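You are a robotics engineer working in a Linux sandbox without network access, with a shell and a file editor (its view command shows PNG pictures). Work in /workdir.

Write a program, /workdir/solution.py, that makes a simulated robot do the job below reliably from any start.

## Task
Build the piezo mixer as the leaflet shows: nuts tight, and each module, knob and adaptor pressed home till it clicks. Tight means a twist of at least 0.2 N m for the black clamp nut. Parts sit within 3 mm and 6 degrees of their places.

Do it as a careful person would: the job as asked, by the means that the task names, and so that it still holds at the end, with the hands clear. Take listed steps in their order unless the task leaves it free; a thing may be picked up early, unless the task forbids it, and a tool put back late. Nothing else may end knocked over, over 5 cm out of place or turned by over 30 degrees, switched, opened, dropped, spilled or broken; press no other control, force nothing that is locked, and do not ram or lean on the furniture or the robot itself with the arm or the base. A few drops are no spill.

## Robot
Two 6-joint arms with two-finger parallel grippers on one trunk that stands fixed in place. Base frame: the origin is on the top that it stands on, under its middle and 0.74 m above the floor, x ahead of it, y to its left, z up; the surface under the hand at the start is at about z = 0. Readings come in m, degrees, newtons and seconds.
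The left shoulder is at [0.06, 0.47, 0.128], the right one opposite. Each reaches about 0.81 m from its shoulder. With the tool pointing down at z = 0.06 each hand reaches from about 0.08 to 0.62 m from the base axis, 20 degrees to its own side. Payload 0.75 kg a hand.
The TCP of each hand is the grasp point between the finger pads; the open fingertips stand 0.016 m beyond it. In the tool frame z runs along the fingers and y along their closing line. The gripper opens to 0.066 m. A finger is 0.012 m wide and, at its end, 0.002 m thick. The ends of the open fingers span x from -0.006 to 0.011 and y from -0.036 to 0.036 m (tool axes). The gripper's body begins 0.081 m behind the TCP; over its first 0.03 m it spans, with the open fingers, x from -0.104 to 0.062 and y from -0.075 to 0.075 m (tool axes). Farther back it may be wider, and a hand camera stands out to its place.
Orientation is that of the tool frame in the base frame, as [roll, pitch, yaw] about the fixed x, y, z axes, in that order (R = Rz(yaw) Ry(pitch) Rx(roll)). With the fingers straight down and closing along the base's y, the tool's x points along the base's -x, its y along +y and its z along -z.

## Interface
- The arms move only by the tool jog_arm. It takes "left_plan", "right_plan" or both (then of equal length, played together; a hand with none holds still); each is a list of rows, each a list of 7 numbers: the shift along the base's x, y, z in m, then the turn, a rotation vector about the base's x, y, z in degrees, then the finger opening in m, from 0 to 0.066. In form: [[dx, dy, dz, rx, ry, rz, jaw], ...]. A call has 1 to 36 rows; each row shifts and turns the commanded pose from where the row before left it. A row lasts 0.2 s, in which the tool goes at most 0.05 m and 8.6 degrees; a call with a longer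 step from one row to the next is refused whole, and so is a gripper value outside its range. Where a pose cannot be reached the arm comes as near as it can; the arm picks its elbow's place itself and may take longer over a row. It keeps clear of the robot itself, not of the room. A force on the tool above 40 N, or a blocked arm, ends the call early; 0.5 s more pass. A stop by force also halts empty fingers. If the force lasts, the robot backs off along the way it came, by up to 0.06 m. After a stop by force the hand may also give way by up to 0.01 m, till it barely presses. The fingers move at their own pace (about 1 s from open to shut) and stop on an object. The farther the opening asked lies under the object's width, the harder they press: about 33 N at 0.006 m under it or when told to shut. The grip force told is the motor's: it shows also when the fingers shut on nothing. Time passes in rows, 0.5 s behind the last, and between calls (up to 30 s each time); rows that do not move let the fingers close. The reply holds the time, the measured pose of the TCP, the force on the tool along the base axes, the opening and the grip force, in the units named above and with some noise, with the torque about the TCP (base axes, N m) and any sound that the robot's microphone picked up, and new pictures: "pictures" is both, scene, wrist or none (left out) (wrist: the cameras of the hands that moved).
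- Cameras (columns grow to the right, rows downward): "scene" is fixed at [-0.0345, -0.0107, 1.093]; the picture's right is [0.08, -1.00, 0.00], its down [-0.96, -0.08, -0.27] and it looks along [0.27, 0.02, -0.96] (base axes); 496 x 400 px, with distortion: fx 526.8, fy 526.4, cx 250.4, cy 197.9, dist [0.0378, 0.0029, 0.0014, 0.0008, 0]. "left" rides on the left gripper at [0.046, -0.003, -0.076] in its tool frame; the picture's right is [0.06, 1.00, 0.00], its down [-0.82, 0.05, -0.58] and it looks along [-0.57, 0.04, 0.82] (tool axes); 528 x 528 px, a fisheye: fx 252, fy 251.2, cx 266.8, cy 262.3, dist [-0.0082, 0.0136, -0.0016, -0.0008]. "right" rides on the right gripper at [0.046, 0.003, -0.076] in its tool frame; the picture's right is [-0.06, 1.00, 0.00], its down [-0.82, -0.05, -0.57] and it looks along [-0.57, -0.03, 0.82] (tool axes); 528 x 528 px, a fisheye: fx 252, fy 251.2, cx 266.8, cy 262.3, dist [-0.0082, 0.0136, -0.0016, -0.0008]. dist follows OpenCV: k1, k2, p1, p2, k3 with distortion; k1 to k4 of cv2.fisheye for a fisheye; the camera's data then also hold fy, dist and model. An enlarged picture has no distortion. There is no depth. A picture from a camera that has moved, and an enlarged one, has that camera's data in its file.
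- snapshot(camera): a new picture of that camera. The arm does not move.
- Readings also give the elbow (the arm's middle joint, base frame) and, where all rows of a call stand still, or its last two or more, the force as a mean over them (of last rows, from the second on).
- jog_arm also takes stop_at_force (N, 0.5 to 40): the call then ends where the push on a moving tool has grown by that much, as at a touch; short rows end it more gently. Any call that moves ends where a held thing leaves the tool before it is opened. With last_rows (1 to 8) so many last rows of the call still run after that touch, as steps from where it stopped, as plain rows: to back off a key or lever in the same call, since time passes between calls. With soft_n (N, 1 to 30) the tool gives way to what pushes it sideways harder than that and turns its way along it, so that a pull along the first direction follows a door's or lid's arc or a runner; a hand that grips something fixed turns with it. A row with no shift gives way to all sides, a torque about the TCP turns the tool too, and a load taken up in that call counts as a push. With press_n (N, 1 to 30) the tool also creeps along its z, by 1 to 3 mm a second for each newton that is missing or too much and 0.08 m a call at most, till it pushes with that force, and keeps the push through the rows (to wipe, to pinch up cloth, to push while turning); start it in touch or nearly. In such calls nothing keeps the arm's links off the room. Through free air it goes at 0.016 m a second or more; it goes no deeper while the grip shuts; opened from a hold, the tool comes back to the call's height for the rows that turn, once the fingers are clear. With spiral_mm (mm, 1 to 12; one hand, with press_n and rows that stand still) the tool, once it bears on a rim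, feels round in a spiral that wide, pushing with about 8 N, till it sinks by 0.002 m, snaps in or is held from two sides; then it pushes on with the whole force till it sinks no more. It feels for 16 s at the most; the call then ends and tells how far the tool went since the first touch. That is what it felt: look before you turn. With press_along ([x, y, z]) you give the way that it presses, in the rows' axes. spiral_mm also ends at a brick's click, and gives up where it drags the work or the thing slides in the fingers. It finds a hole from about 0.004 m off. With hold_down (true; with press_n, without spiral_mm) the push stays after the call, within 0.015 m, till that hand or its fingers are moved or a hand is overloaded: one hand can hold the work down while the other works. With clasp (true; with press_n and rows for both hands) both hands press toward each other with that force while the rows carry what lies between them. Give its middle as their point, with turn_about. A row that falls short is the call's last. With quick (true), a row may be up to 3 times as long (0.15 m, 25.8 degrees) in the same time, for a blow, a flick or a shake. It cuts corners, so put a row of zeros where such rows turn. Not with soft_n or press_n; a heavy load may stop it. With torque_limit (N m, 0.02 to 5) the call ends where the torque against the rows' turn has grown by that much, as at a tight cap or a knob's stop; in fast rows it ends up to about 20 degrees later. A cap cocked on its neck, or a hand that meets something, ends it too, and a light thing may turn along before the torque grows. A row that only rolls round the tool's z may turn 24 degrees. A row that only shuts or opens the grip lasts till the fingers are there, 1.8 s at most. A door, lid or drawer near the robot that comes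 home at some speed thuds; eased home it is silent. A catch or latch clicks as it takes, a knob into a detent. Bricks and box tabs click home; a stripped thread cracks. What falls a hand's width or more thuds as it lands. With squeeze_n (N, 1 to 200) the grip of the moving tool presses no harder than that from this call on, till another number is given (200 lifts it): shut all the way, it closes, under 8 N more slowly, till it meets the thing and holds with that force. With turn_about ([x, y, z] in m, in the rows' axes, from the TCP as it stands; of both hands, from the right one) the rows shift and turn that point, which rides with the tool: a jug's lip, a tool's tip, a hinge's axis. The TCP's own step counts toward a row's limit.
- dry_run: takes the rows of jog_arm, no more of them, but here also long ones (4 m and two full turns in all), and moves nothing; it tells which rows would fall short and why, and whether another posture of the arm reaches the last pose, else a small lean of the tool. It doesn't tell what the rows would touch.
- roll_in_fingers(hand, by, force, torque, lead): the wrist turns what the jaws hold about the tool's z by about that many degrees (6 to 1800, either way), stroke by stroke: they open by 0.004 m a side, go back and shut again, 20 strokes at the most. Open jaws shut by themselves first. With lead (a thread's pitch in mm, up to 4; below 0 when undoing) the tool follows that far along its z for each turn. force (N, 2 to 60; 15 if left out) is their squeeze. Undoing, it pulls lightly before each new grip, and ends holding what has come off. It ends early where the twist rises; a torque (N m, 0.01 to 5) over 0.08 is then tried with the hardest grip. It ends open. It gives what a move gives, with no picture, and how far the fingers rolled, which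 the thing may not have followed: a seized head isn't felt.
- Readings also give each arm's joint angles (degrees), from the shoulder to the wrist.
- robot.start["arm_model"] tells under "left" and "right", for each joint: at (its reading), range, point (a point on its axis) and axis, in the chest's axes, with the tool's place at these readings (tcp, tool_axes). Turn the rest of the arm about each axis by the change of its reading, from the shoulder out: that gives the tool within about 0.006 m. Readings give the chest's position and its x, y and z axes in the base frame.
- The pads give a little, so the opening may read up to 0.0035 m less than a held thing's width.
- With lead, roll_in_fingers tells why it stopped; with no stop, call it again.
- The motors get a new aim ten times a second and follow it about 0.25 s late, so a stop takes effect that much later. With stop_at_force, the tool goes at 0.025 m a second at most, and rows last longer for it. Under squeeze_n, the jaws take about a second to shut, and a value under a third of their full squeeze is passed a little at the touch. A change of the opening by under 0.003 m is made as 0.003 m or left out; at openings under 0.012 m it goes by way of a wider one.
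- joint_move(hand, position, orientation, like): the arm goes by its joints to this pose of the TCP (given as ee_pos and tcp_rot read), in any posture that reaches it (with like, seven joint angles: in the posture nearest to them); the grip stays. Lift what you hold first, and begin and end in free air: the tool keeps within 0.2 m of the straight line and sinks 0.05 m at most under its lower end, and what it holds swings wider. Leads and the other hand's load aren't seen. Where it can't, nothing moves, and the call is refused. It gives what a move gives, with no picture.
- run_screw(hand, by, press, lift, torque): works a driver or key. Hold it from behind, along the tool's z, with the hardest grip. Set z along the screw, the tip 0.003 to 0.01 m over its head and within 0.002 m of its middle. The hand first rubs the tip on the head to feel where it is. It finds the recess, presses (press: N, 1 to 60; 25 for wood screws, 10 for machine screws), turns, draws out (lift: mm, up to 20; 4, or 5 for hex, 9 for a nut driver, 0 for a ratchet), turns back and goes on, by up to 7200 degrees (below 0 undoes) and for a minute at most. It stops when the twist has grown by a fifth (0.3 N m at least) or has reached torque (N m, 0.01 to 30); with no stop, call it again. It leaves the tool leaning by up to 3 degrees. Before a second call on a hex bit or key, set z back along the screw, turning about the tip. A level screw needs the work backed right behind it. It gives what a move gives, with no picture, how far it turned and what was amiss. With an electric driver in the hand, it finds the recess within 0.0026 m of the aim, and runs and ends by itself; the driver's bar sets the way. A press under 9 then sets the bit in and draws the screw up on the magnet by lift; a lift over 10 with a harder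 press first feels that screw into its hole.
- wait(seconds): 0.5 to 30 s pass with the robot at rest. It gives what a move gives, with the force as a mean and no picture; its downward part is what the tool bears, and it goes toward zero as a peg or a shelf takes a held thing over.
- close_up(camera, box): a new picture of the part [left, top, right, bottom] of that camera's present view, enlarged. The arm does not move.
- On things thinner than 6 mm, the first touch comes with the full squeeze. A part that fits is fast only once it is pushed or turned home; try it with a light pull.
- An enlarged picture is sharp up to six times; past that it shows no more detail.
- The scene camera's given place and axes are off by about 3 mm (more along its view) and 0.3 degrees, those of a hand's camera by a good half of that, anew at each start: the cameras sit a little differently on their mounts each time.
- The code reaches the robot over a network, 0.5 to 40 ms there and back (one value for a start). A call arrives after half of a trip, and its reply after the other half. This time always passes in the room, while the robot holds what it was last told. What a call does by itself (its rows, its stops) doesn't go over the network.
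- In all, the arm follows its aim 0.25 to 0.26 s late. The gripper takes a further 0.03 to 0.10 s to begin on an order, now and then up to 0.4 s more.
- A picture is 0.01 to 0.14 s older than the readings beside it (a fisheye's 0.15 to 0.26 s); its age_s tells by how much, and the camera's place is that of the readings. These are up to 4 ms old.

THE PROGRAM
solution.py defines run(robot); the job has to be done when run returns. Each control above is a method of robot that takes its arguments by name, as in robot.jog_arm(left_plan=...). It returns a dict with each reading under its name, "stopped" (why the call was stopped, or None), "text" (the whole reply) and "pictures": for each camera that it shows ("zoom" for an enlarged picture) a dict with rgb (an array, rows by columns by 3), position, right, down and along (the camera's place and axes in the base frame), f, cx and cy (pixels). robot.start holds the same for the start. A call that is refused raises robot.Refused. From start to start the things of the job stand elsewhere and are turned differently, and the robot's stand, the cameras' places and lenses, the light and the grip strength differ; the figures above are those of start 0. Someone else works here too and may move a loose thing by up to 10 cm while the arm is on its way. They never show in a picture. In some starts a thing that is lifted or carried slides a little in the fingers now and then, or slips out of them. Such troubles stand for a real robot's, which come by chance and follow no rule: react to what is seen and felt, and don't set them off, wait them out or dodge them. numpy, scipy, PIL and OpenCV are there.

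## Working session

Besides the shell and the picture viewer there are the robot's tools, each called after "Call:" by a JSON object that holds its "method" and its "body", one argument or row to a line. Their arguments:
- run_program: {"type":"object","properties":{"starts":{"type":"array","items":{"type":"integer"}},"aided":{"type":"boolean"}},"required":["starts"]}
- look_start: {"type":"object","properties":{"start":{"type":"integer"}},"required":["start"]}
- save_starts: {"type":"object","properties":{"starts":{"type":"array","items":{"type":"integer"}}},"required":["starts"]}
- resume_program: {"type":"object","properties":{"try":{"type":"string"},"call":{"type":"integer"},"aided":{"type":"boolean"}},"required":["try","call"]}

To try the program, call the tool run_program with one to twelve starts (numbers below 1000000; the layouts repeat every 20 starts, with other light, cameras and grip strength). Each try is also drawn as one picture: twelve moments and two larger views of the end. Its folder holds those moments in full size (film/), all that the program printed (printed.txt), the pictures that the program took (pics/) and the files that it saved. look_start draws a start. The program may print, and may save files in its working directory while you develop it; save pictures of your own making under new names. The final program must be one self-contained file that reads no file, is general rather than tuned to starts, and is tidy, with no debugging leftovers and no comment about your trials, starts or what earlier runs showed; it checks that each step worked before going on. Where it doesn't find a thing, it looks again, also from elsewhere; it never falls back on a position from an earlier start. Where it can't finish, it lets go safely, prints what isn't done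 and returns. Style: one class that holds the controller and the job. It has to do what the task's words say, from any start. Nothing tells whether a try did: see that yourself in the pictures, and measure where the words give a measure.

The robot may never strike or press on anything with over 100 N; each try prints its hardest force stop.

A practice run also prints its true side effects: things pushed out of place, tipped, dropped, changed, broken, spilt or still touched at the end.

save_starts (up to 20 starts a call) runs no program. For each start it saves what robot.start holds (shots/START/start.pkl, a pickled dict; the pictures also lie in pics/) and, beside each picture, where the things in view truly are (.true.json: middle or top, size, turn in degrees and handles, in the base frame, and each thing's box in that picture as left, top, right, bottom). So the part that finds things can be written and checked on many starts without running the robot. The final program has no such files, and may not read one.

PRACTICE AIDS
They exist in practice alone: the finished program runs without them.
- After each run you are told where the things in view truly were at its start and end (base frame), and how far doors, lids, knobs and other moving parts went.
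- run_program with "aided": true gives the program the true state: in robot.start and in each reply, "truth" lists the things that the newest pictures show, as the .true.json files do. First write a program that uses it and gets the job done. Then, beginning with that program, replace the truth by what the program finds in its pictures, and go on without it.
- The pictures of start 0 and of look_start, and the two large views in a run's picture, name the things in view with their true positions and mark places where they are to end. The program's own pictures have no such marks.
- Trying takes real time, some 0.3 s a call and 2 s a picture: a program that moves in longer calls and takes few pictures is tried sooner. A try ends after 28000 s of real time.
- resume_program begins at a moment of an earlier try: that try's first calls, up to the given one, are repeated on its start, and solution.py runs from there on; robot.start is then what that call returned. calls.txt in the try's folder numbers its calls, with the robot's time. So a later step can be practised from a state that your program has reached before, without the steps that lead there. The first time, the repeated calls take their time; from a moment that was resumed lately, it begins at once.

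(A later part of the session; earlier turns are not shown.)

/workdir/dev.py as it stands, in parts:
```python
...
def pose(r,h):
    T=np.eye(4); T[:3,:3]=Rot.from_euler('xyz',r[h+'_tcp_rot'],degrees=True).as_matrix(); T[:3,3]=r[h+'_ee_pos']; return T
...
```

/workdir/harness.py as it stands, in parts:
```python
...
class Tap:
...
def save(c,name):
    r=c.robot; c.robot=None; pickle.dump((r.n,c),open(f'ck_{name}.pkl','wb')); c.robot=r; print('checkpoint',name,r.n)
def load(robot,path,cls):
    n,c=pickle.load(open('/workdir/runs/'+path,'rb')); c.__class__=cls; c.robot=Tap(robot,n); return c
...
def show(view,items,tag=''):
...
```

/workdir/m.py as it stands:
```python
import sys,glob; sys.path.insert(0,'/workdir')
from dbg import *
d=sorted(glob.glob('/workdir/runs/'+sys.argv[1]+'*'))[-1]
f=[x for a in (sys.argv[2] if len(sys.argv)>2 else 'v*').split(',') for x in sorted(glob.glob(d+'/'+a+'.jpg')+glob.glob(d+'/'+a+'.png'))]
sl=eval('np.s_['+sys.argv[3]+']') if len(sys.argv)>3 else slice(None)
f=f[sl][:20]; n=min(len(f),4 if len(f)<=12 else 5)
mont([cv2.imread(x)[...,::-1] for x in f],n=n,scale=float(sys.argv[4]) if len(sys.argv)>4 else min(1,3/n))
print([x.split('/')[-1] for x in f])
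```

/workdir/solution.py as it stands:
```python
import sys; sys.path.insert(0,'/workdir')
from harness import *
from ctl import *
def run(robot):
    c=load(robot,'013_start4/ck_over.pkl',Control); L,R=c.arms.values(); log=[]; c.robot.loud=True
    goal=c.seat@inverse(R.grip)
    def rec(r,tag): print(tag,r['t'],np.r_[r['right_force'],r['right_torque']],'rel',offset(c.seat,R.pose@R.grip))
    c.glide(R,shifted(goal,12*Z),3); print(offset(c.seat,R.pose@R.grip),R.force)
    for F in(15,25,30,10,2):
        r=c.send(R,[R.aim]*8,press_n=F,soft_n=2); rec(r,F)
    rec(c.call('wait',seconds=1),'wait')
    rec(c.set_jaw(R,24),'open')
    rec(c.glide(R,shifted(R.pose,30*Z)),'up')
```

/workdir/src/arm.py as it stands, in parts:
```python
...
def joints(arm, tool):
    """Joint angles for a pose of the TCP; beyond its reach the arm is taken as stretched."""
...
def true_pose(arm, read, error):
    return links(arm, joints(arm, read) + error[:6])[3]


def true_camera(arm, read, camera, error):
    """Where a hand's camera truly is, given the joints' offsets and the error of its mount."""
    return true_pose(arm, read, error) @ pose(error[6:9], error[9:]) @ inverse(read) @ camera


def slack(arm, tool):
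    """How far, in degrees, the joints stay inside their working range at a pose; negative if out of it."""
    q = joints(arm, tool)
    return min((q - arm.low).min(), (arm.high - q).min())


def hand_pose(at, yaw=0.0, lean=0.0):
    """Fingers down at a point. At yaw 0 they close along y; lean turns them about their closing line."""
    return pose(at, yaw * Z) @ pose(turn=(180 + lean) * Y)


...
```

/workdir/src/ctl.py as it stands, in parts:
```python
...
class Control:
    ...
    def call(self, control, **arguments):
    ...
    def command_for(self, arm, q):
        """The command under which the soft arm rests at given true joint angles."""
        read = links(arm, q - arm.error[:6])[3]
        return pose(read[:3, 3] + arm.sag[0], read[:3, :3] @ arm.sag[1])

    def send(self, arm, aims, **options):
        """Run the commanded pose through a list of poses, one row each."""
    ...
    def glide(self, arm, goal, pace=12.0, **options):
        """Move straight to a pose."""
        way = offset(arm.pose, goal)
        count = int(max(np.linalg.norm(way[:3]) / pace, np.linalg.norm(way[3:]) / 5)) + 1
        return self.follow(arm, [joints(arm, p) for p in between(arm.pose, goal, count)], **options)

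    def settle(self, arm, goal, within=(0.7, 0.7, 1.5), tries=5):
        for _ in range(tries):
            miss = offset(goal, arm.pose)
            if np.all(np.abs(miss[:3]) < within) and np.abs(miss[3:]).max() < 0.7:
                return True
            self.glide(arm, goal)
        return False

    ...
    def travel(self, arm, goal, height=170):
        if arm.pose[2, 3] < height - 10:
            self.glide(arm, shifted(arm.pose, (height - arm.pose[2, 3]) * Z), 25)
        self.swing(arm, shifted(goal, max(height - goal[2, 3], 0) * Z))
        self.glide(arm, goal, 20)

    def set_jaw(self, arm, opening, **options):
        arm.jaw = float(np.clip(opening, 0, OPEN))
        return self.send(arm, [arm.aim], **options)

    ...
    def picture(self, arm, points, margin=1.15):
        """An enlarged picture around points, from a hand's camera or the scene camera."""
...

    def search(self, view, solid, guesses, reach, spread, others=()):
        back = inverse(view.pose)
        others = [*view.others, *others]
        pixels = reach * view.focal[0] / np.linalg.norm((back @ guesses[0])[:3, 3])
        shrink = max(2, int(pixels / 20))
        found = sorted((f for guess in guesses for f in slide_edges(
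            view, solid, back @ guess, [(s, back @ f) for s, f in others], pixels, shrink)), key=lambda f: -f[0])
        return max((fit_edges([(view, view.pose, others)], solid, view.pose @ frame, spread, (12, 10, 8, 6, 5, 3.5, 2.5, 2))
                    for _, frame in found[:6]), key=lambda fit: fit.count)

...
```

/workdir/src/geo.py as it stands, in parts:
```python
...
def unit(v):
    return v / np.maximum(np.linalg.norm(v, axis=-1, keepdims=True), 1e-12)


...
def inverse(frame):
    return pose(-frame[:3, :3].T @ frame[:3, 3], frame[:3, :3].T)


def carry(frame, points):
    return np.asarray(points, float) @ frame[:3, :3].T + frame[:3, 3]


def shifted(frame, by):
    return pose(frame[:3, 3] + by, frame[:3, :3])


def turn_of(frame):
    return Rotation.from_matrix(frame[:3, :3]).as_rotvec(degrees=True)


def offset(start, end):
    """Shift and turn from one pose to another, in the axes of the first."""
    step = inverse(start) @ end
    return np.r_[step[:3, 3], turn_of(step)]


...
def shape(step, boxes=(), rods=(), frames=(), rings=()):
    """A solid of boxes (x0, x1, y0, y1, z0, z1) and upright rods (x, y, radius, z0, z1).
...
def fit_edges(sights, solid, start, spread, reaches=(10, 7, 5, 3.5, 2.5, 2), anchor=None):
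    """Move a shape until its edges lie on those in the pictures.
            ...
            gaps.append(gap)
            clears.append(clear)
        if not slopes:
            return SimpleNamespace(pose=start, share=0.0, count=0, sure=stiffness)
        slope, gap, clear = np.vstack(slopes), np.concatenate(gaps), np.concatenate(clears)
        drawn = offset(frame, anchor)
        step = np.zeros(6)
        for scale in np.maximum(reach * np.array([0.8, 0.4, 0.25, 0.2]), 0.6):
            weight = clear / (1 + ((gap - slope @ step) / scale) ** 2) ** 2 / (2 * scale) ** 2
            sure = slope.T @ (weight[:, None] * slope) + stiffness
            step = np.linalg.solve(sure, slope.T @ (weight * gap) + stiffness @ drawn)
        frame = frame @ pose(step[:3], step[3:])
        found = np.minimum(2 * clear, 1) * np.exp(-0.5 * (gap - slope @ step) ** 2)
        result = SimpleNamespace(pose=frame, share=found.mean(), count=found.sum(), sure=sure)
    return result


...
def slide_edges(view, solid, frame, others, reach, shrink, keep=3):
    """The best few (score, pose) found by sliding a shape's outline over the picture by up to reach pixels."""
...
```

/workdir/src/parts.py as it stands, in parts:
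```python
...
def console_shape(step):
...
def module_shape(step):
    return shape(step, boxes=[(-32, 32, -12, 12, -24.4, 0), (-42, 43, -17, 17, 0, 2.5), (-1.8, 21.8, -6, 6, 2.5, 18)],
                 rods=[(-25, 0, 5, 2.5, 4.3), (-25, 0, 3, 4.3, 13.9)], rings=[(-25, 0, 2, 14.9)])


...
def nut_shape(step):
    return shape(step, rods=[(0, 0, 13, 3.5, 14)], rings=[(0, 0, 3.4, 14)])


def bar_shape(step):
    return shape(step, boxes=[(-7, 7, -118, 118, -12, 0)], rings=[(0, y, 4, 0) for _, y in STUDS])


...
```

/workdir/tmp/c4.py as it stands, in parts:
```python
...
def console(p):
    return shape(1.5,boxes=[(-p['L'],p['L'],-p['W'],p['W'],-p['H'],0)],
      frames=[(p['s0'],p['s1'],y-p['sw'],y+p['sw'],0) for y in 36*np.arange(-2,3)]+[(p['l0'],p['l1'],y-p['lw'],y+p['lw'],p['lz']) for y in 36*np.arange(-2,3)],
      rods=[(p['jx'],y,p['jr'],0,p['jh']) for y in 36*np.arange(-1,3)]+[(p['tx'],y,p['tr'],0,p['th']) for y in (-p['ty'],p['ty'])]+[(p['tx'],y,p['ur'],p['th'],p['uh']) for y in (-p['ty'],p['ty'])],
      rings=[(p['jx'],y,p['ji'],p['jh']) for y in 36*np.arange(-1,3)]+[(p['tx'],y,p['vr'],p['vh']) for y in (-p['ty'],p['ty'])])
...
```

Call:
{"method": "resume_program", "body": {
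  "try": "013_start4",
  "call": 78
}}

```text
start 4: the program ran to its end; ended at 245 s after 9 calls; force stops 0; side effects: none; picture: runs/017_start4/film.png
truly, at the start (base frame, m): locking bar middle [0.448, -0.04, 0.021], turned -90.0 degrees; red module middle [0.427, 0.324, 0.016], turned 80.0 degrees; yellow module middle [0.37, -0.205, 0.032], turned -94.0 degrees; green module middle [0.37, 0.195, 0.032], turned -88.0 degrees; blue module middle [0.371, -0.27, 0.032], turned -90.0 degrees; white module middle [0.37, 0.13, 0.032], turned -86.0 degrees; red gain knob middle [0.255, 0.356, 0.009], turned 178.0 degrees; yellow gain knob middle [0.31, 0.324, 0.009], turned -54.0 degrees; green gain knob middle [0.192, -0.232, 0.018], turned -42.0 degrees; blue gain knob middle [0.221, 0.262, 0.018], turned 10.0 degrees; white master knob middle [0.335, -0.313, 0.018], turned 120.0 degrees; gold jack adaptor middle [0.199, 0.026, 0.041], turned -88.0 degrees; gold jack adaptor middle [0.199, -0.018, 0.041], turned -89.0 degrees; gold jack adaptor middle [0.199, -0.062, 0.041], turned -91.0 degrees; gold jack adaptor middle [0.199, -0.106, 0.041], turned -91.0 degrees; black clamp nut middle [0.427, -0.344, 0.016], turned 58.0 degrees
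truly, at the end (base frame, m): locking bar middle [0.448, -0.04, 0.021], turned -90.0 degrees; red module middle [0.427, 0.324, 0.016], turned 80.0 degrees; yellow module middle [0.371, -0.205, 0.032], turned -94.0 degrees; green module middle [0.371, 0.195, 0.032], turned -88.0 degrees; blue module middle [0.345, -0.076, 0.042], turned -89.0 degrees; white module middle [0.371, 0.13, 0.032], turned -86.0 degrees; red gain knob middle [0.255, 0.356, 0.009], turned 178.0 degrees; yellow gain knob middle [0.31, 0.324, 0.009], turned -54.0 degrees; green gain knob middle [0.192, -0.232, 0.018], turned -42.0 degrees; blue gain knob middle [0.221, 0.262, 0.018], turned 10.0 degrees; white master knob middle [0.335, -0.313, 0.018], turned 120.0 degrees; gold jack adaptor middle [0.199, 0.026, 0.041], turned -88.0 degrees; gold jack adaptor middle [0.199, -0.018, 0.041], turned -89.0 degrees; gold jack adaptor middle [0.199, -0.062, 0.041], turned -91.0 degrees; gold jack adaptor middle [0.199, -0.106, 0.041], turned -91.0 degrees; black clamp nut middle [0.427, -0.344, 0.016], turned 59.0 degrees
[79] jog_arm {} 
[ 0.03  0.3  14.3   0.07 -0.08  0.14] [-0.9 -0.9  1.6]
[80] jog_arm {'press_n': 15, 'soft_n': 2} 
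15 231.9 [-3.5  -5.6   9.   -0.04  0.16  0.  ] rel [-0.13  0.61  4.69  0.37 -0.26  0.43]
[81] jog_arm {'press_n': 25, 'soft_n': 2} heard: snap
25 234.0 [-3.8  -5.3  25.   -0.34  0.29  0.04] rel [-0.3   0.59  0.04  0.96 -0.66  0.5 ]
[82] jog_arm {'press_n': 30, 'soft_n': 2} 
30 236.2 [-3.4  -6.5  30.2  -0.59  0.43  0.02] rel [-0.27  0.72  0.01  1.36 -0.87  0.52]
[83] jog_arm {'press_n': 10, 'soft_n': 2} 
10 238.3 [ 3.6   4.7  13.1  -0.41  0.34  0.07] rel [-0.13  0.47  0.08  1.76 -1.08  0.45]
[84] jog_arm {'press_n': 2, 'soft_n': 2} 
2 240.5 [ 2.6   4.2   0.8  -0.04  0.   -0.01] rel [-0.3  -0.03 -0.14  2.05 -1.28  0.48]
[85] wait {'seconds': 1} 
wait 242.0 [ 3.4   5.2   1.1  -0.03  0.03 -0.01] rel [-0.3  -0.13 -0.14  2.05 -1.28  0.48]
[86] jog_arm {} 
open 242.9 [ 0.9   1.3   0.5   0.13 -0.08 -0.02] rel [-0.68 -0.39  0.27  1.85 -1.28  0.47]
[87] jog_arm {} 
up 244.7 [ 1.9   1.9  -0.4  -0.03  0.01  0.01] rel [-2.17 -3.48 22.33  0.74 -0.59  0.26]
```

```bash
cd /workdir
cat > t_phys.py <<'E'
import sys; sys.path.insert(0,'/workdir')
from harness import *
from ctl import *
C=console_shape(2)
def refine(views,solid,start,spread,others=()):
    s=[(v,v.pose,[*v.others,*others]) for v in views]; ray=unit(start[:3,3]-views[0].pose[:3,3])
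    f=fit_edges(s,solid,start,spread)
    return max([f]+[fit_edges(s,solid,shifted(f.pose,d*ray),spread,(4,3,2,2),start) for d in(-2,2)],key=lambda f:f.count)
def rec(c,A,r,tag): print(tag,r['t'],np.r_[r[A.side+'_force'],r[A.side+'_torque']],'gap',round(A.gap,1),'rel',offset(c.seat,A.pose@A.grip))
def pick(c,A,S,P,G,opening,tag):
    c.set_jaw(A,opening); c.travel(A,P@G@pose(-45*Z))
    v=c.picture(A,carry(P,S.edges[:,:3]),1.4); f=c.search(v,S,[P],8,[6,6,2,1,1,3]); f=refine([v],S,f.pose,[5,5,2,1,1,3]); show(v,[(S,f.pose,v.others)],tag)
    print(tag,round(f.share,2),offset(P,f.pose)); P=f.pose
    c.glide(A,P@G@pose(-22*Z)); v2=c.picture(A,carry(P,S.edges[:,:3]),1.2);  f=refine([v2],S,P,[2,2,2,1,1,3]); print('nearer',round(f.share,2),offset(P,f.pose)); P=f.pose
    c.glide(A,P@G,5); print(c.settle(A,P@G),offset(P@G,A.pose),A.force)
    A.grip=inverse(A.pose)@P; r=c.set_jaw(A,0); print('gap',A.gap,r[A.side+'_grip_force'],A.force)
    c.glide(A,shifted(A.pose,50*Z),6); print('gap',A.gap,A.force)
    v=c.picture(A,carry(A.pose@A.grip,S.edges[:,:3]),1.2); f=refine([v],S,A.pose@A.grip,[3]*3+[3]*3); show(v,[(S,f.pose,v.others)],'held')
    print('held',round(f.share,2),offset(A.pose@A.grip,f.pose)); A.grip=inverse(A.pose)@f.pose
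def look(c,A,S,local,tag,extra=(),at=None,rad=45):
    v=c.picture(A,carry(c.seat,[(x,y,0) for x in(-rad,rad) for y in(-rad,rad)]),1.0)
    P=A.pose@A.grip if at is None else at
    u=c.picture(A,carry(P,S.edges[:,:3]),1.3)
    f=refine([u],S,P,[2]*3+[2]*3); oth=v.others+[(S,f.pose),*extra]
    g=fit_edges([(v,v.pose,oth)],C,c.console,[2]*3+[.5]*3); show(v,[(S,f.pose,v.others),(C,g.pose,oth)],tag); show(u,[(S,f.pose,v.others)],tag)
    print(tag,round(f.share,2),round(g.share,2),offset(P,f.pose),offset(c.console,g.pose)); A.grip=inverse(A.pose)@f.pose; c.console=g.pose; c.seat=g.pose@local; print('  rel',offset(c.seat,f.pose))
def hover(c,A,S,local,h,extra=(),rad=45):
    c.seat=c.console@local; c.travel(A,shifted(c.seat,(h+12)*Z)@inverse(A.grip),130)
    for i in range(2):
        print(c.settle(A,shifted(c.seat,h*Z)@inverse(A.grip))); look(c,A,S,local,'over',extra,rad=rad)
    c.settle(A,shifted(c.seat,h*Z)@inverse(A.grip),(.5,.5,2))
def run(robot):
    c=load(robot,'013_start4/ck_over.pkl',Control); L,R=c.arms.values(); c.robot.n=87; c.call('wait',seconds=.5); R.jaw=24; R.aim=c.command_for(R,joints(R,R.pose))
    c.glide(R,shifted(R.pose,40*Z)); M=module_shape(3); extra=[(M,c.console@pose((20,-36,0)))]
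    B=bar_shape(2); G=pose((0,0,-9))@hand_pose((0,0,0),-90,22)@pose((-2.5,0,-16)); P=pose((448,-40,27))
    print(slack(R,P@G),joints(R,P@G))
    pick(c,R,B,P,G,30,'bar'); local=pose((56,0,15))
    hover(c,R,B,local,34,extra,rad=90); save(c,'bar')
    r=c.glide(R,shifted(c.seat,2*Z)@inverse(R.grip),3); rec(c,R,r,'down'); look(c,R,B,local,'in',extra,rad=90)
    r=c.send(R,[R.aim]*6,press_n=6,soft_n=2,press_along=[0,0,-1]); rec(c,R,r,'press')
    r=c.send(R,[R.aim]*6,press_n=1,soft_n=2,press_along=[0,0,-1]); rec(c,R,r,'unload')
    rec(c,R,c.set_jaw(R,26),'open'); c.glide(R,shifted(R.pose,40*Z),8); look(c,R,B,local,'end',extra,at=c.seat,rad=90); extra.append((B,c.seat))
    N=nut_shape(1); G=hand_pose((0,0,5+16),30); P=pose((427,-344,9))
    pick(c,R,N,P,G,40,'nut'); local=pose((56,-106,15))
    hover(c,R,N,local,22,extra); c.extra=extra; save(c,'nut')
    r=c.send(R,[R.aim]*6,press_n=5,soft_n=2,press_along=[0,0,-1]); rec(c,R,r,'press'); look(c,R,N,local,'on',extra)
    c.robot.loud=True
    r=c.call('roll_in_fingers',hand='right',by=720,lead=1,force=15); rec(c,R,r,'roll'); look(c,R,N,local,'rolled',extra)
E
cp t_phys.py solution.py
```

```text
(no output)
```

Call:
{"method": "resume_program", "body": {
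  "try": "017_start4",
  "call": 87
}}

```text
start 4: the program ran to its end; ended at 420 s after 80 calls; force stops 1, the hardest at 42 N; side effects: none; picture: runs/018_start4/film.png
truly, at the start (base frame, m): locking bar middle [0.448, -0.04, 0.021], turned -90.0 degrees; red module middle [0.427, 0.324, 0.016], turned 80.0 degrees; yellow module middle [0.37, -0.205, 0.032], turned -94.0 degrees; green module middle [0.37, 0.195, 0.032], turned -88.0 degrees; blue module middle [0.371, -0.27, 0.032], turned -90.0 degrees; white module middle [0.37, 0.13, 0.032], turned -86.0 degrees; red gain knob middle [0.255, 0.356, 0.009], turned 178.0 degrees; yellow gain knob middle [0.31, 0.324, 0.009], turned -54.0 degrees; green gain knob middle [0.192, -0.232, 0.018], turned -42.0 degrees; blue gain knob middle [0.221, 0.262, 0.018], turned 10.0 degrees; white master knob middle [0.335, -0.313, 0.018], turned 120.0 degrees; gold jack adaptor middle [0.199, 0.026, 0.041], turned -88.0 degrees; gold jack adaptor middle [0.199, -0.018, 0.041], turned -89.0 degrees; gold jack adaptor middle [0.199, -0.062, 0.041], turned -91.0 degrees; gold jack adaptor middle [0.199, -0.106, 0.041], turned -91.0 degrees; black clamp nut middle [0.427, -0.344, 0.016], turned 58.0 degrees
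truly, at the end (base frame, m): locking bar middle [0.439, -0.033, 0.021], turned -93.0 degrees; red module middle [0.427, 0.324, 0.016], turned 80.0 degrees; yellow module middle [0.371, -0.205, 0.032], turned -94.0 degrees; green module middle [0.371, 0.195, 0.032], turned -88.0 degrees; blue module middle [0.345, -0.076, 0.042], turned -90.0 degrees; white module middle [0.371, 0.13, 0.032], turned -86.0 degrees; red gain knob middle [0.255, 0.356, 0.009], turned 178.0 degrees; yellow gain knob middle [0.31, 0.324, 0.009], turned -54.0 degrees; green gain knob middle [0.192, -0.232, 0.018], turned -42.0 degrees; blue gain knob middle [0.221, 0.262, 0.018], turned 10.0 degrees; white master knob middle [0.335, -0.313, 0.018], turned 120.0 degrees; gold jack adaptor middle [0.199, 0.026, 0.041], turned -88.0 degrees; gold jack adaptor middle [0.199, -0.018, 0.041], turned -89.0 degrees; gold jack adaptor middle [0.199, -0.062, 0.041], turned -91.0 degrees; gold jack adaptor middle [0.199, -0.106, 0.041], turned -91.0 degrees; black clamp nut middle [0.38, -0.146, 0.072], turned 67.0 degrees
 far: 1, the hardest at 42 N | stopped in row 4 (right hand): the force on the tool passed its limit at 42 N (the readings are from after the stop); the commanded pose is now the measured one
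False [ 5.71  3.18 -8.82 -0.91  1.09 -0.26] [ 0.6 -1.   5.7]
gap 0.0 22.2 [-1.4 -1.3 -0.2]
gap 0.0 [4.5 3.7 0.2]
held 0.68 [-7.29 -0.96  0.52 -0.52  2.6  -2.59]
True
over 0.19 0.87 [-0.52  0.15  0.27  0.56 -0.19 -0.61] [-0.18  0.46 -0.07  0.03  0.26  0.04]
  rel [-0.45  0.01 35.24  0.49 -0.37 -0.85]
True
over 0.18 0.86 [-0.89  0.37  0.45  0.75 -0.15  0.26] [ 0.43 -0.37 -0.52 -0.06 -0.01  0.01]
  rel [-1.1   0.54 34.37  0.74 -0.04  0.26]
checkpoint bar 122
down 297.8 [ 0.8   1.6   1.1  -0.11  0.07  0.03] gap 0.0 rel [-1.21  0.74  9.35  0.8  -0.49 -0.05]
in 0.2 0.86 [ 0.44  0.02 -0.03 -0.08 -0.11  0.07] [-0.28  0.31  0.28  0.11 -0.06 -0.09]
  rel [-0.45  0.59  8.99  0.6  -0.53  0.11]
press 299.7 [ 1.1   0.9   1.2  -0.12  0.07  0.06] gap 0.0 rel [ 0.63  1.9  -1.4   1.12 -0.96  0.11]
unload 301.5 [ 1.    1.3   1.7  -0.11  0.11  0.06] gap 0.0 rel [ 0.35  1.95 -6.08  1.12 -0.95  0.23]
open 302.6 [ 0.6   0.4   2.1  -0.07  0.14  0.05] gap 25.8 rel [ 0.37  1.23 -6.98  1.03 -1.04  0.2 ]
end 0.31 0.88 [-0.22 -0.68 -0.19 -1.45  0.3  -0.45] [-0.37 -0.12 -0.09 -0.09  0.08  0.06]
  rel [ 0.12 -0.64 -0.02 -1.36  0.21 -0.51]
nut 0.76 [ 2.12 -0.6  -6.   -0.06  0.42  0.  ]
nearer 0.74 [-0.46 -0.06  0.98 -0.1  -0.23 -0.  ]
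True [-0.39 -0.11  0.78 -0.08 -0.06 -0.03] [ 0.4  1.5 -0.2]
gap 25.1 27.8 [-1.  -0.6 -0.2]
gap 25.1 [ 0.8 -0.2 -0.4]
held 0.76 [-0.    0.39  1.02 -0.04  0.02  0.  ]
True
over 0.71 0.91 [ 0.17  0.19 -0.04  0.08 -0.13  0.  ] [ 0.04 -0.17  0.68  1.07 -0.24 -0.06]
  rel [ 0.13  1.72 22.87 -1.12  0.26  0.05]
False
over 0.66 0.93 [-0.29 -0.03  0.24 -0.02 -0.04  0.  ] [-0.33 -0.02  1.14  1.15  0.01  0.08]
  rel [ 0.04  1.57 24.36 -1.1  -0.13  0.13]
checkpoint nut 161
press 355.1 [ 1.1   1.7   1.2  -0.1   0.09 -0.02] gap 25.1 rel [ 0.54  1.6  13.73  0.72 -0.72  0.22]
on 0.73 0.71 [ 0.32 -0.28 -0.35 -0.    0.2   0.  ] [-0.49  0.32 -1.18  0.69  0.06  0.03]
  rel [ 1.27  1.34 15.88  0.02 -0.58  0.19]
[165] roll_in_fingers {'hand': 'right', 'by': 720, 'lead': 1, 'force': 15} stops so far: 1, the hardest at 42 N | fingers rolled: 720.0 | strokes: 6
roll 419.8 [ 0.6   0.1  -0.9  -0.08  0.06 -0.02] gap 66.1 rel [-2.25 -0.72  5.65 -0.38 -0.65 -6.76]
rolled 0.18 0.91 [ 0.18  0.01 -0.22 -0.14  0.7  -0.  ] [-0.05 -0.62  1.3  -0.6  -0.27 -0.24]
  rel [-1.49 -0.08  2.76  0.11  0.36 -6.52]
```

```bash
cd /workdir; head -22 runs/018*/printed.txt | cut -c1-260; python m.py 018
```

```text
23.99891108739712 [ 41.79  40.    69.99  19.56  56.53 122.86]
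bar 0.68 [-12.58  -3.63  -0.03   0.14   2.27   0.14]
nearer 0.54 [-0.66 -0.33 -0.02 -0.1  -0.    0.08]
[102] jog_arm {} stops so far: 1, the hardest at 42 N | stopped in row 4 (right hand): the force on the tool passed its limit at 42 N (the readings are from after the stop); the commanded pose is now the measured one
False [ 5.71  3.18 -8.82 -0.91  1.09 -0.26] [ 0.6 -1.   5.7]
gap 0.0 22.2 [-1.4 -1.3 -0.2]
gap 0.0 [4.5 3.7 0.2]
held 0.68 [-7.29 -0.96  0.52 -0.52  2.6  -2.59]
True
over 0.19 0.87 [-0.52  0.15  0.27  0.56 -0.19 -0.61] [-0.18  0.46 -0.07  0.03  0.26  0.04]
  rel [-0.45  0.01 35.24  0.49 -0.37 -0.85]
True
over 0.18 0.86 [-0.89  0.37  0.45  0.75 -0.15  0.26] [ 0.43 -0.37 -0.52 -0.06 -0.01  0.01]
  rel [-1.1   0.54 34.37  0.74 -0.04  0.26]
checkpoint bar 122
down 297.8 [ 0.8   1.6   1.1  -0.11  0.07  0.03] gap 0.0 rel [-1.21  0.74  9.35  0.8  -0.49 -0.05]
in 0.2 0.86 [ 0.44  0.02 -0.03 -0.08 -0.11  0.07] [-0.28  0.31  0.28  0.11 -0.06 -0.09]
  rel [-0.45  0.59  8.99  0.6  -0.53  0.11]
press 299.7 [ 1.1   0.9   1.2  -0.12  0.07  0.06] gap 0.0 rel [ 0.63  1.9  -1.4   1.12 -0.96  0.11]
unload 301.5 [ 1.    1.3   1.7  -0.11  0.11  0.06] gap 0.0 rel [ 0.35  1.95 -6.08  1.12 -0.95  0.23]
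open 302.6 [ 0.6   0.4   2.1  -0.07  0.14  0.05] gap 25.8 rel [ 0.37  1.23 -6.98  1.03 -1.04  0.2 ]
end 0.31 0.88 [-0.22 -0.68 -0.19 -1.45  0.3  -0.45] [-0.37 -0.12 -0.09 -0.09  0.08  0.06]
['v000_bar.jpg', 'v001_held.jpg', 'v002_over.jpg', 'v003_over.jpg', 'v004_over.jpg', 'v005_over.jpg', 'v006_in.jpg', 'v007_in.jpg', 'v008_end.jpg', 'v009_end.jpg', 'v010_nut.jpg', 'v011_held.jpg', 'v012_over.jpg', 'v013_over.jpg', 'v014_over.jpg', 'v015_over.jpg', 'v016_on.jpg', 'v017_on.jpg', 'v018_rolled.jpg', 'v019_rolled.jpg']
```

View /workdir/tmp/m.png

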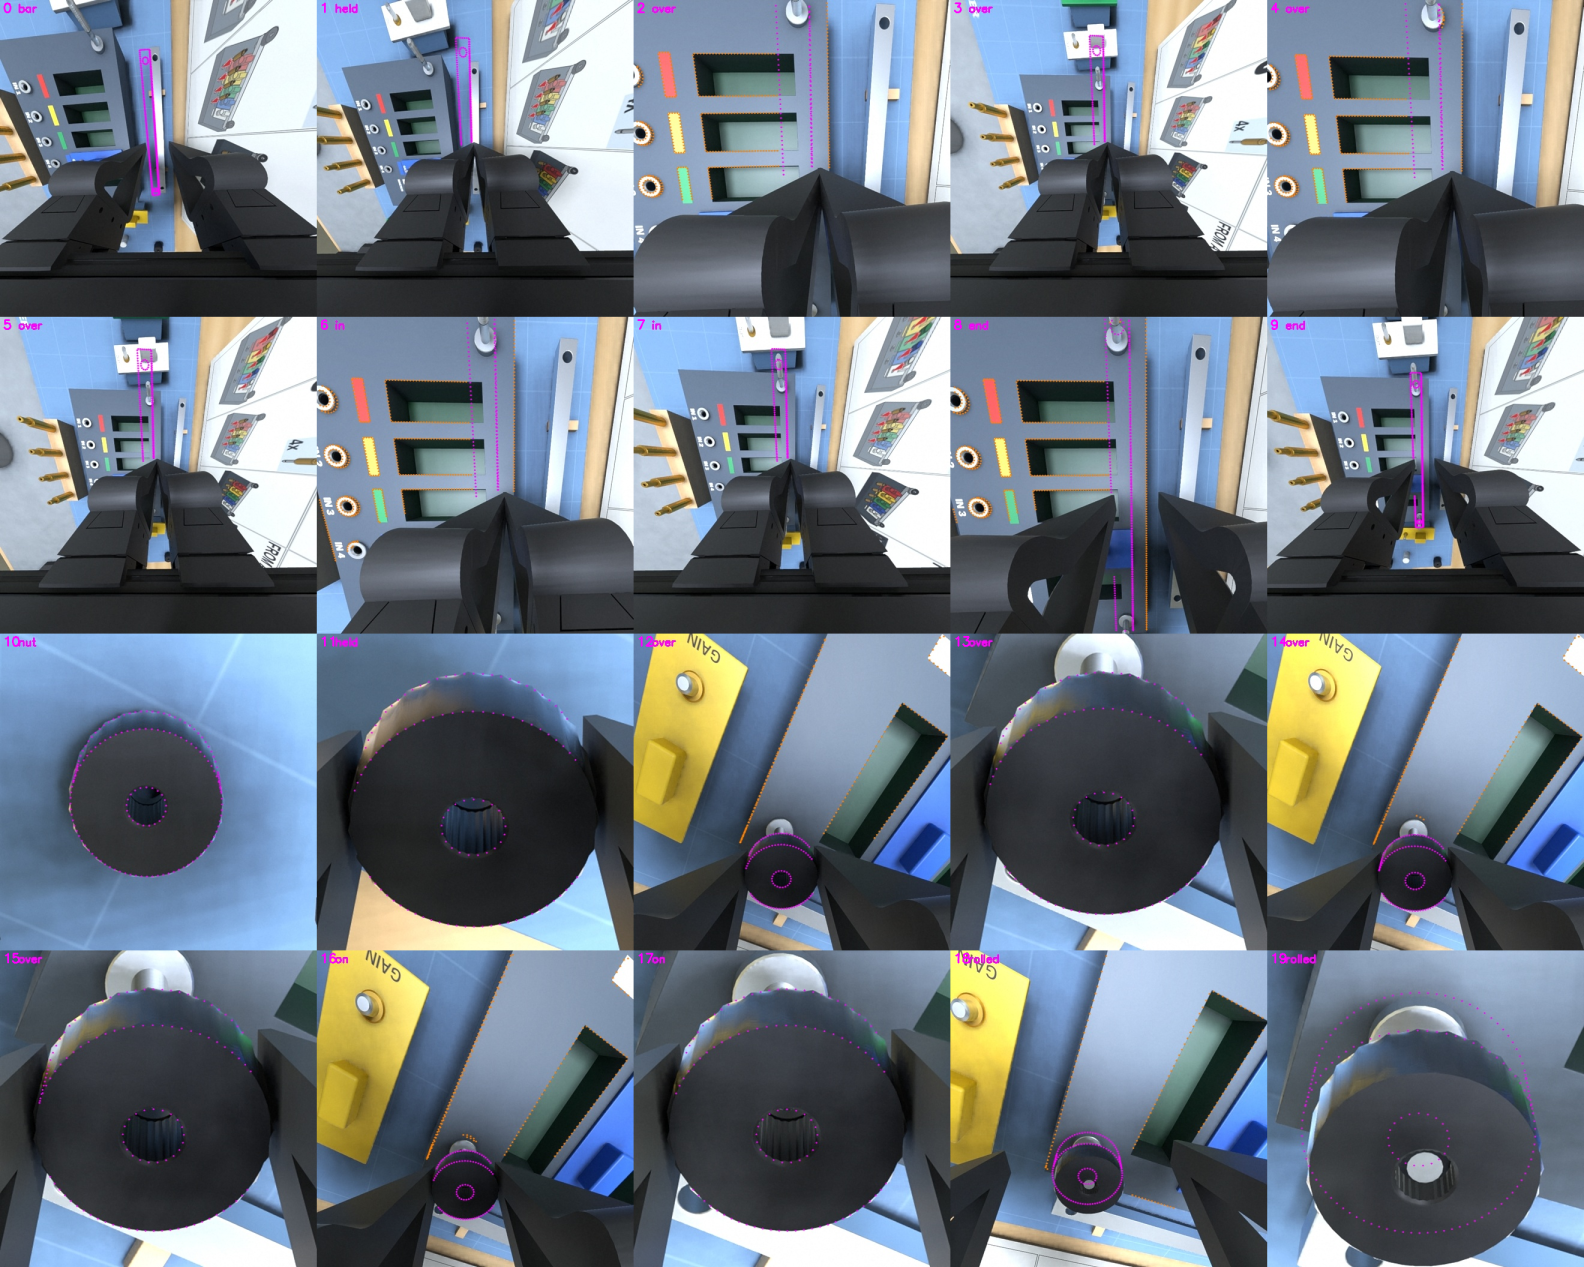

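View /workdir/tmp/scenes0.png

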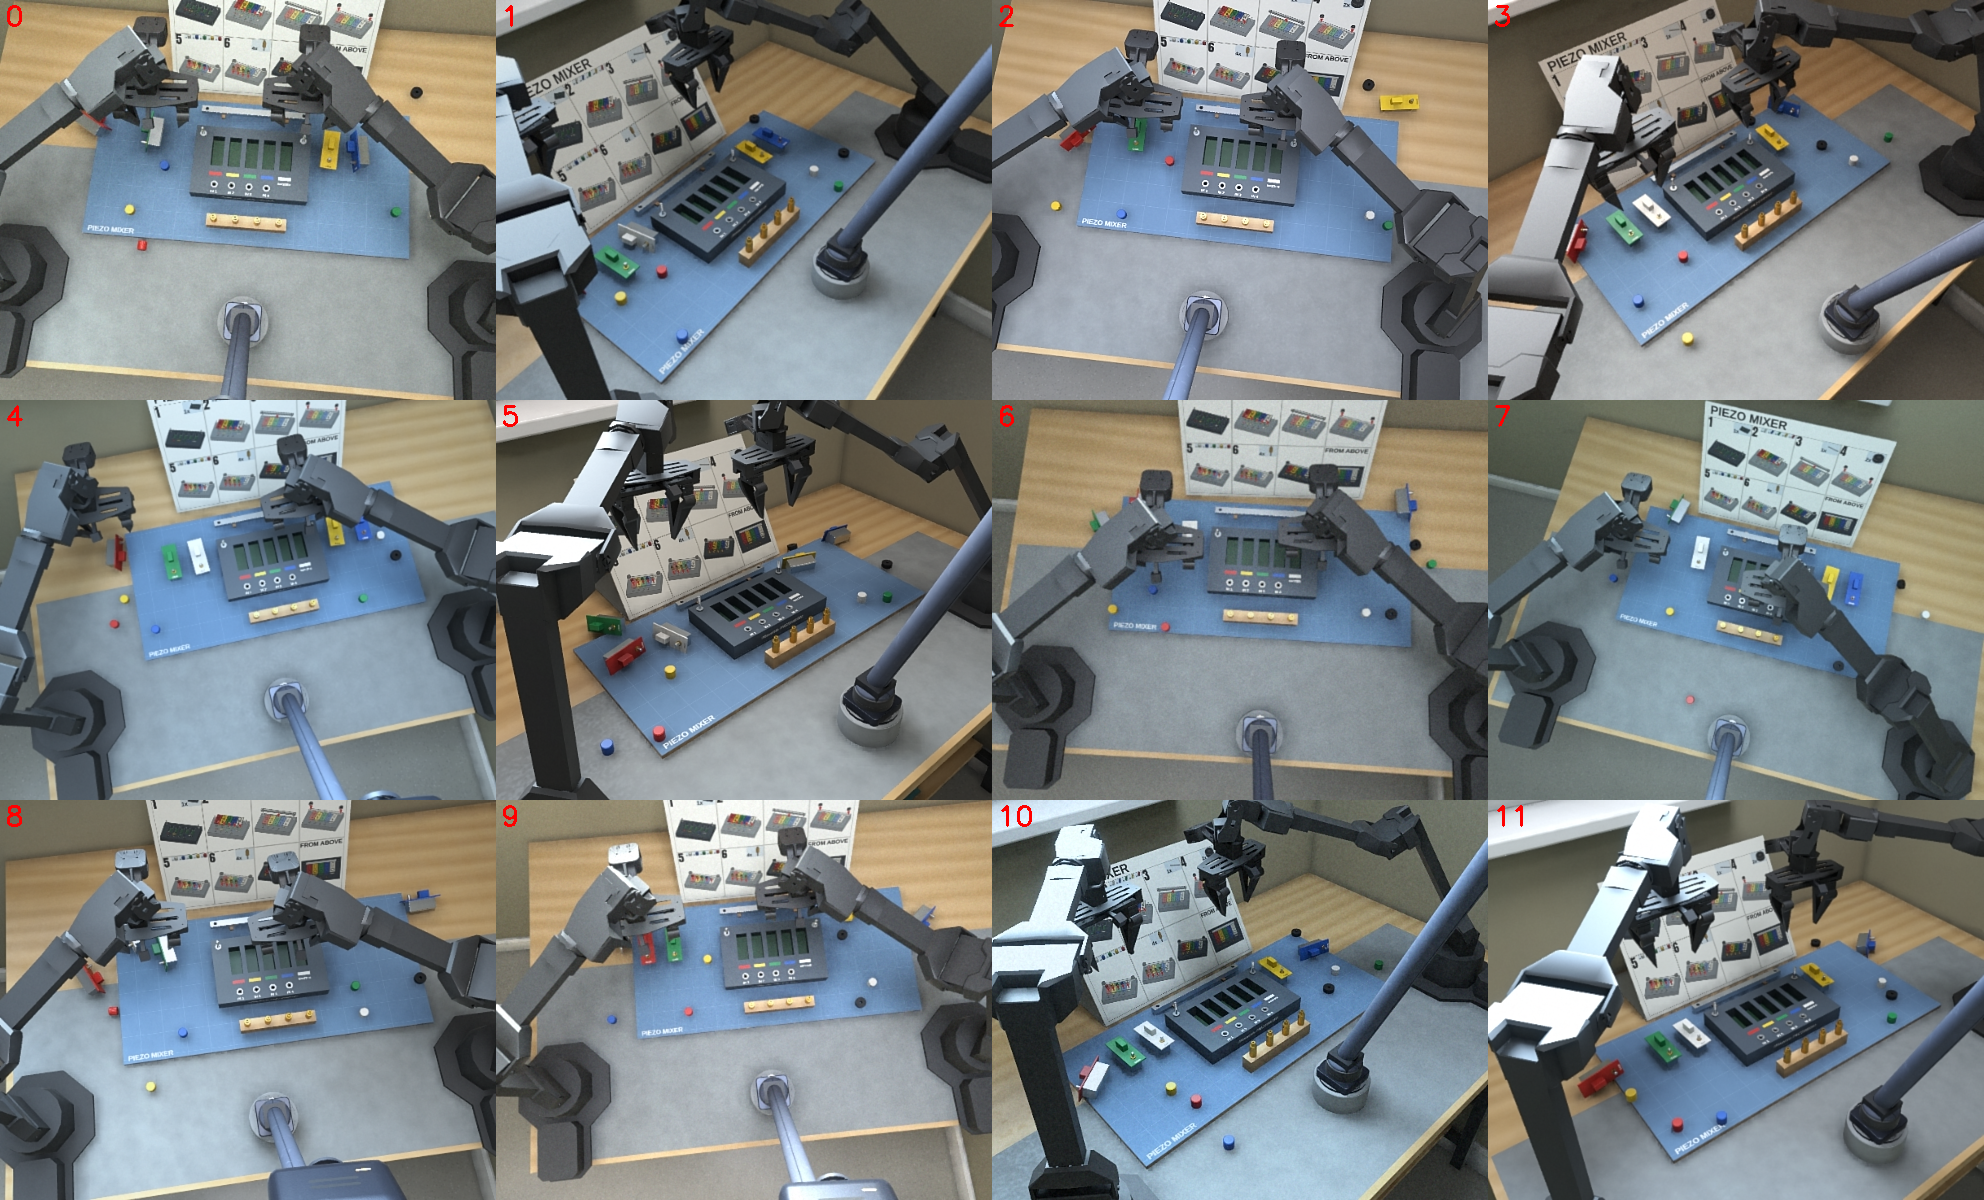

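```bash
cd /workdir; python - <<'E'
import pickle,numpy as np
np.set_printoptions(precision=2,suppress=True,linewidth=200)
for s in range(20):
    p=pickle.load(open(f'shots/{s}/start.pkl','rb')); c=p['pictures']['scene']; print(s,np.array(c['position']),np.array(c['along']),round(c['f']),c['rgb'].shape[:2],end=' | ' if s%2==0 else '\n')
print(p['arm_model']['left']['range'])
E
```

```text
0 [-0.03 -0.01  1.09] [ 0.27  0.02 -0.96] 527 (400, 496) | 1 [-0.25  0.57  0.79] [ 0.45 -0.56 -0.7 ] 532 (400, 496)
2 [ 0.03 -0.07  1.12] [ 0.2   0.02 -0.98] 519 (400, 496) | 3 [-0.16  0.39  0.83] [ 0.48 -0.41 -0.78] 488 (400, 496)
4 [0.03 0.08 1.08] [ 0.21 -0.04 -0.98] 454 (400, 496) | 5 [-0.33  0.53  0.68] [ 0.63 -0.51 -0.59] 526 (400, 496)
6 [0.08 0.04 1.11] [ 0.2   0.01 -0.98] 488 (400, 496) | 7 [0.1  0.01 1.11] [ 0.21  0.05 -0.98] 436 (400, 496)
8 [-0.07  0.06  1.11] [ 0.29 -0.04 -0.96] 517 (400, 496) | 9 [-0.01  0.07  1.1 ] [ 0.22 -0.02 -0.98] 463 (400, 496)
10 [-0.36  0.57  0.75] [ 0.57 -0.53 -0.63] 532 (400, 496) | 11 [-0.31  0.51  0.76] [ 0.63 -0.46 -0.63] 532 (400, 496)
12 [-0.14  0.15  1.41] [ 0.3  -0.1  -0.95] 532 (400, 496) | 13 [-0.07 -0.08  1.09] [ 0.33  0.03 -0.95] 502 (400, 496)
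14 [-0.02  0.27  1.05] [ 0.29 -0.18 -0.94] 483 (400, 496) | 15 [-0.42  0.87  1.02] [ 0.48 -0.58 -0.66] 532 (400, 496)
16 [-0.04 -0.23  1.07] [ 0.29  0.26 -0.92] 463 (400, 496) | 17 [ 0.06 -0.09  1.11] [ 0.22  0.11 -0.97] 466 (400, 496)
18 [-0.07  0.15  1.41] [ 0.22 -0.1  -0.97] 532 (400, 496) | 19 [-0.38  0.55  0.67] [ 0.63 -0.54 -0.56] 532 (400, 496)
[[-175.0, 175.0], [-104.0, 70.0], [0.0, 0.0], [2.0, 178.0], [-175.0, 175.0], [-105.0, 126.0], [-175.0, 175.0]]
```

```bash
cd /workdir
python - <<'E'
s=open('src/geo.py').read()
s=s.replace("""            weight = clear / (1 + ((gap - slope @ step) / scale) ** 2) ** 2 / (2 * scale) ** 2
""","""            weight = clear / (1 + ((gap - slope @ step) / scale) ** 2) ** 2
            weight *= min(1, 60 * len(slopes) / (weight.sum() + 1e-6)) / scale ** 2
""")
open('src/geo.py','w').write(s)
s=open('src/ctl.py').read()
s=s[:s.index("    def search(")]+'''    def search(self, view, solid, guesses, reach, spread, others=(), keep=6):
        """Slide a shape over a picture from each guess, by up to reach mm, and fit it at the best places."""
        back = inverse(view.pose)
        others = [*view.others, *others]
        pixels = reach * view.focal[0] / np.linalg.norm((back @ guesses[0])[:3, 3])
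        shrink = max(1, round(pixels / 16))
        found = [(score, view.pose @ frame, guess) for guess in guesses for score, frame in slide_edges(
            view, solid, back @ guess, [(s, back @ f) for s, f in others], pixels, shrink)]
        found.sort(key=lambda item: -item[0])
        reaches = np.geomspace(2 + 3 * shrink, 2, 7)
        fits = [fit_edges([(view, view.pose, others)], solid, level(view, frame, guess), spread, reaches, guess)
                for _, frame, guess in found[:keep]]
        return max(fits, key=lambda fit: fit.count * fit.share, default=NO_FIT)

    def calibrate(self, guess):
        arms = list(self.arms.values())
        sigma = np.r_[np.tile([1, 1, 1, 3, 2, 3, 1.7, 1.7, 1.7, 0.2, 0.2, 0.2], 2), 8, 8, 0.3, 0.05, 0.05, 1]

        def residuals(x):
            console = guess @ pose(x[24:27], x[27:])
            misses = [offset(true_camera(arm, read, read, x[12 * i:12 * i + 12]), console @ tool) / np.repeat([0.4, 0.13], 3)
                      for i, arm in enumerate(arms) for read, tool in arm.fixes]
            return np.concatenate([x / sigma, *(miss / (1 + miss @ miss / 40) ** 0.25 for miss in misses)])

        x = least_squares(residuals, np.r_[arms[0].error, arms[1].error, offset(guess, self.console)], x_scale=sigma, max_nfev=8).x
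        self.console = guess @ pose(x[24:27], x[27:])
        for i, arm in enumerate(arms):
            arm.error = x[12 * i:12 * i + 12]
            arm.pose = true_pose(arm, arm.read, arm.error)
'''
open('src/ctl.py','w').write(s)
open('src/geo.py','a').write('''

def level(view, frame, like):
    """A pose moved along the camera's line of sight to the height of another."""
    ray = frame[:3, 3] - view.pose[:3, 3]
    return shifted(frame, ray * (like[2, 3] - frame[2, 3]) / min(ray[2], -0.3 * np.linalg.norm(ray)))


NO_FIT = SimpleNamespace(pose=None, share=0.0, count=0)
''')
E
cat > t_data.py <<'E'
import sys; sys.path.insert(0,'/workdir')
from harness import *
from ctl import *
import time
def aim_at(arm,P,yaw,lean,d):
    T=hand_pose((0,0,0),yaw,lean); cam=T@arm.mount
    return shifted(T,P-d*(cam[:3,2]-0.25*cam[:3,1])-cam[:3,3])
def box(x0,x1,y0,y1,z=20): return [(x,y,z) for x in(x0,x1) for y in(y0,y1)]
def run(robot):
    c=Control(Tap(robot)); L,R=c.arms.values(); C=console_shape(3); log=[]
    def keep(tag,v,arm=None): v.soft=None; v.ridges={}; log.append(dict(tag=tag,view=v,side=arm and arm.side,q=[joints(a,a.pose) for a in(L,R)]))
    park=lambda arm: hand_pose((250,500*arm.sign,260),0)
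    for arm in (L,R): c.travel(arm,park(arm),240)
    t0=time.process_time()
    v=c.picture(None,box(130,520,-230,230,44),1.0)
    f=c.search(v,console_shape(6),[pose((x,y,44.5),yaw*Z) for x in(240,320,400) for y in(-80,0,80) for yaw in range(-30,31,6)],50,[60,60,.5,.1,.1,6])
    v=c.picture(None,carry(f.pose,C.edges[:,:3])); g=fit_edges([(v,v.pose,())],C,f.pose,[5,5,.2,.05,.05,2]); W=c.console=g.pose
    print('scene',round(f.share,2),round(g.share,2),W[:3,3],turn_of(W),round(time.process_time()-t0,1)); keep('console',v)
    keep('full',c.picture(None,box(-900,900,-900,900)))
    for x in(30,290):
        for y in(-460,-150,160): keep('scene',c.picture(None,box(x,x+290,y,y+310),1.0))
    for arm in (L,R):
        sh=[]
        for yaw,lean,y,d in((-30,0,60,200),(-110,-20,40,180),(10,28,60,200),(80,0,50,180),(150,20,70,180),(-20,-22,10,180)):
            T=aim_at(arm,carry(W,(-10,y*arm.sign,0)),yaw*arm.sign,lean,d)
            if slack(arm,T)<2: sh.append('skip'); continue
            c.travel(arm,T,150)
            v=c.picture(arm,carry(c.console,[(x,y*arm.sign,0) for x in(-70,60) for y in (-40,120)]),1.0)
            n=len(arm.fixes)
            f=c.search(v,C,[c.console@pose(turn=r*Z) for r in((-6,-3,0,3,6) if n==0 else (0,))],30 if n==0 else 15,[20]*3+[8]*3)
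            sh.append(round(f.share,2))
            if f.share>.7:
                arm.fixes.append((arm.read,inverse(f.pose)@v.pose@inverse(v.given)@arm.read)); c.calibrate(W)
        print(arm.side,sh,arm.error)
        for x in(430,170):
            T=hand_pose((x+20,280*arm.sign,290),0,0); c.travel(arm,T,240)
            for y in(100,280): keep('hand',c.picture(arm,box(x-140,x+140,y*arm.sign,(y+190)*arm.sign),1.0),arm)
        c.travel(arm,park(arm),240)
    print('console',c.console[:3,3],turn_of(c.console)); c.scene.soft=None
    for a in(L,R): a.lens.soft=None
    pickle.dump(dict(log=log,console=c.console,scene_console=W,arms=c.arms,truth=robot.start.get('truth')),open('log.pkl','wb'))
E
cp t_data.py solution.py
```

```text
(no output)
```

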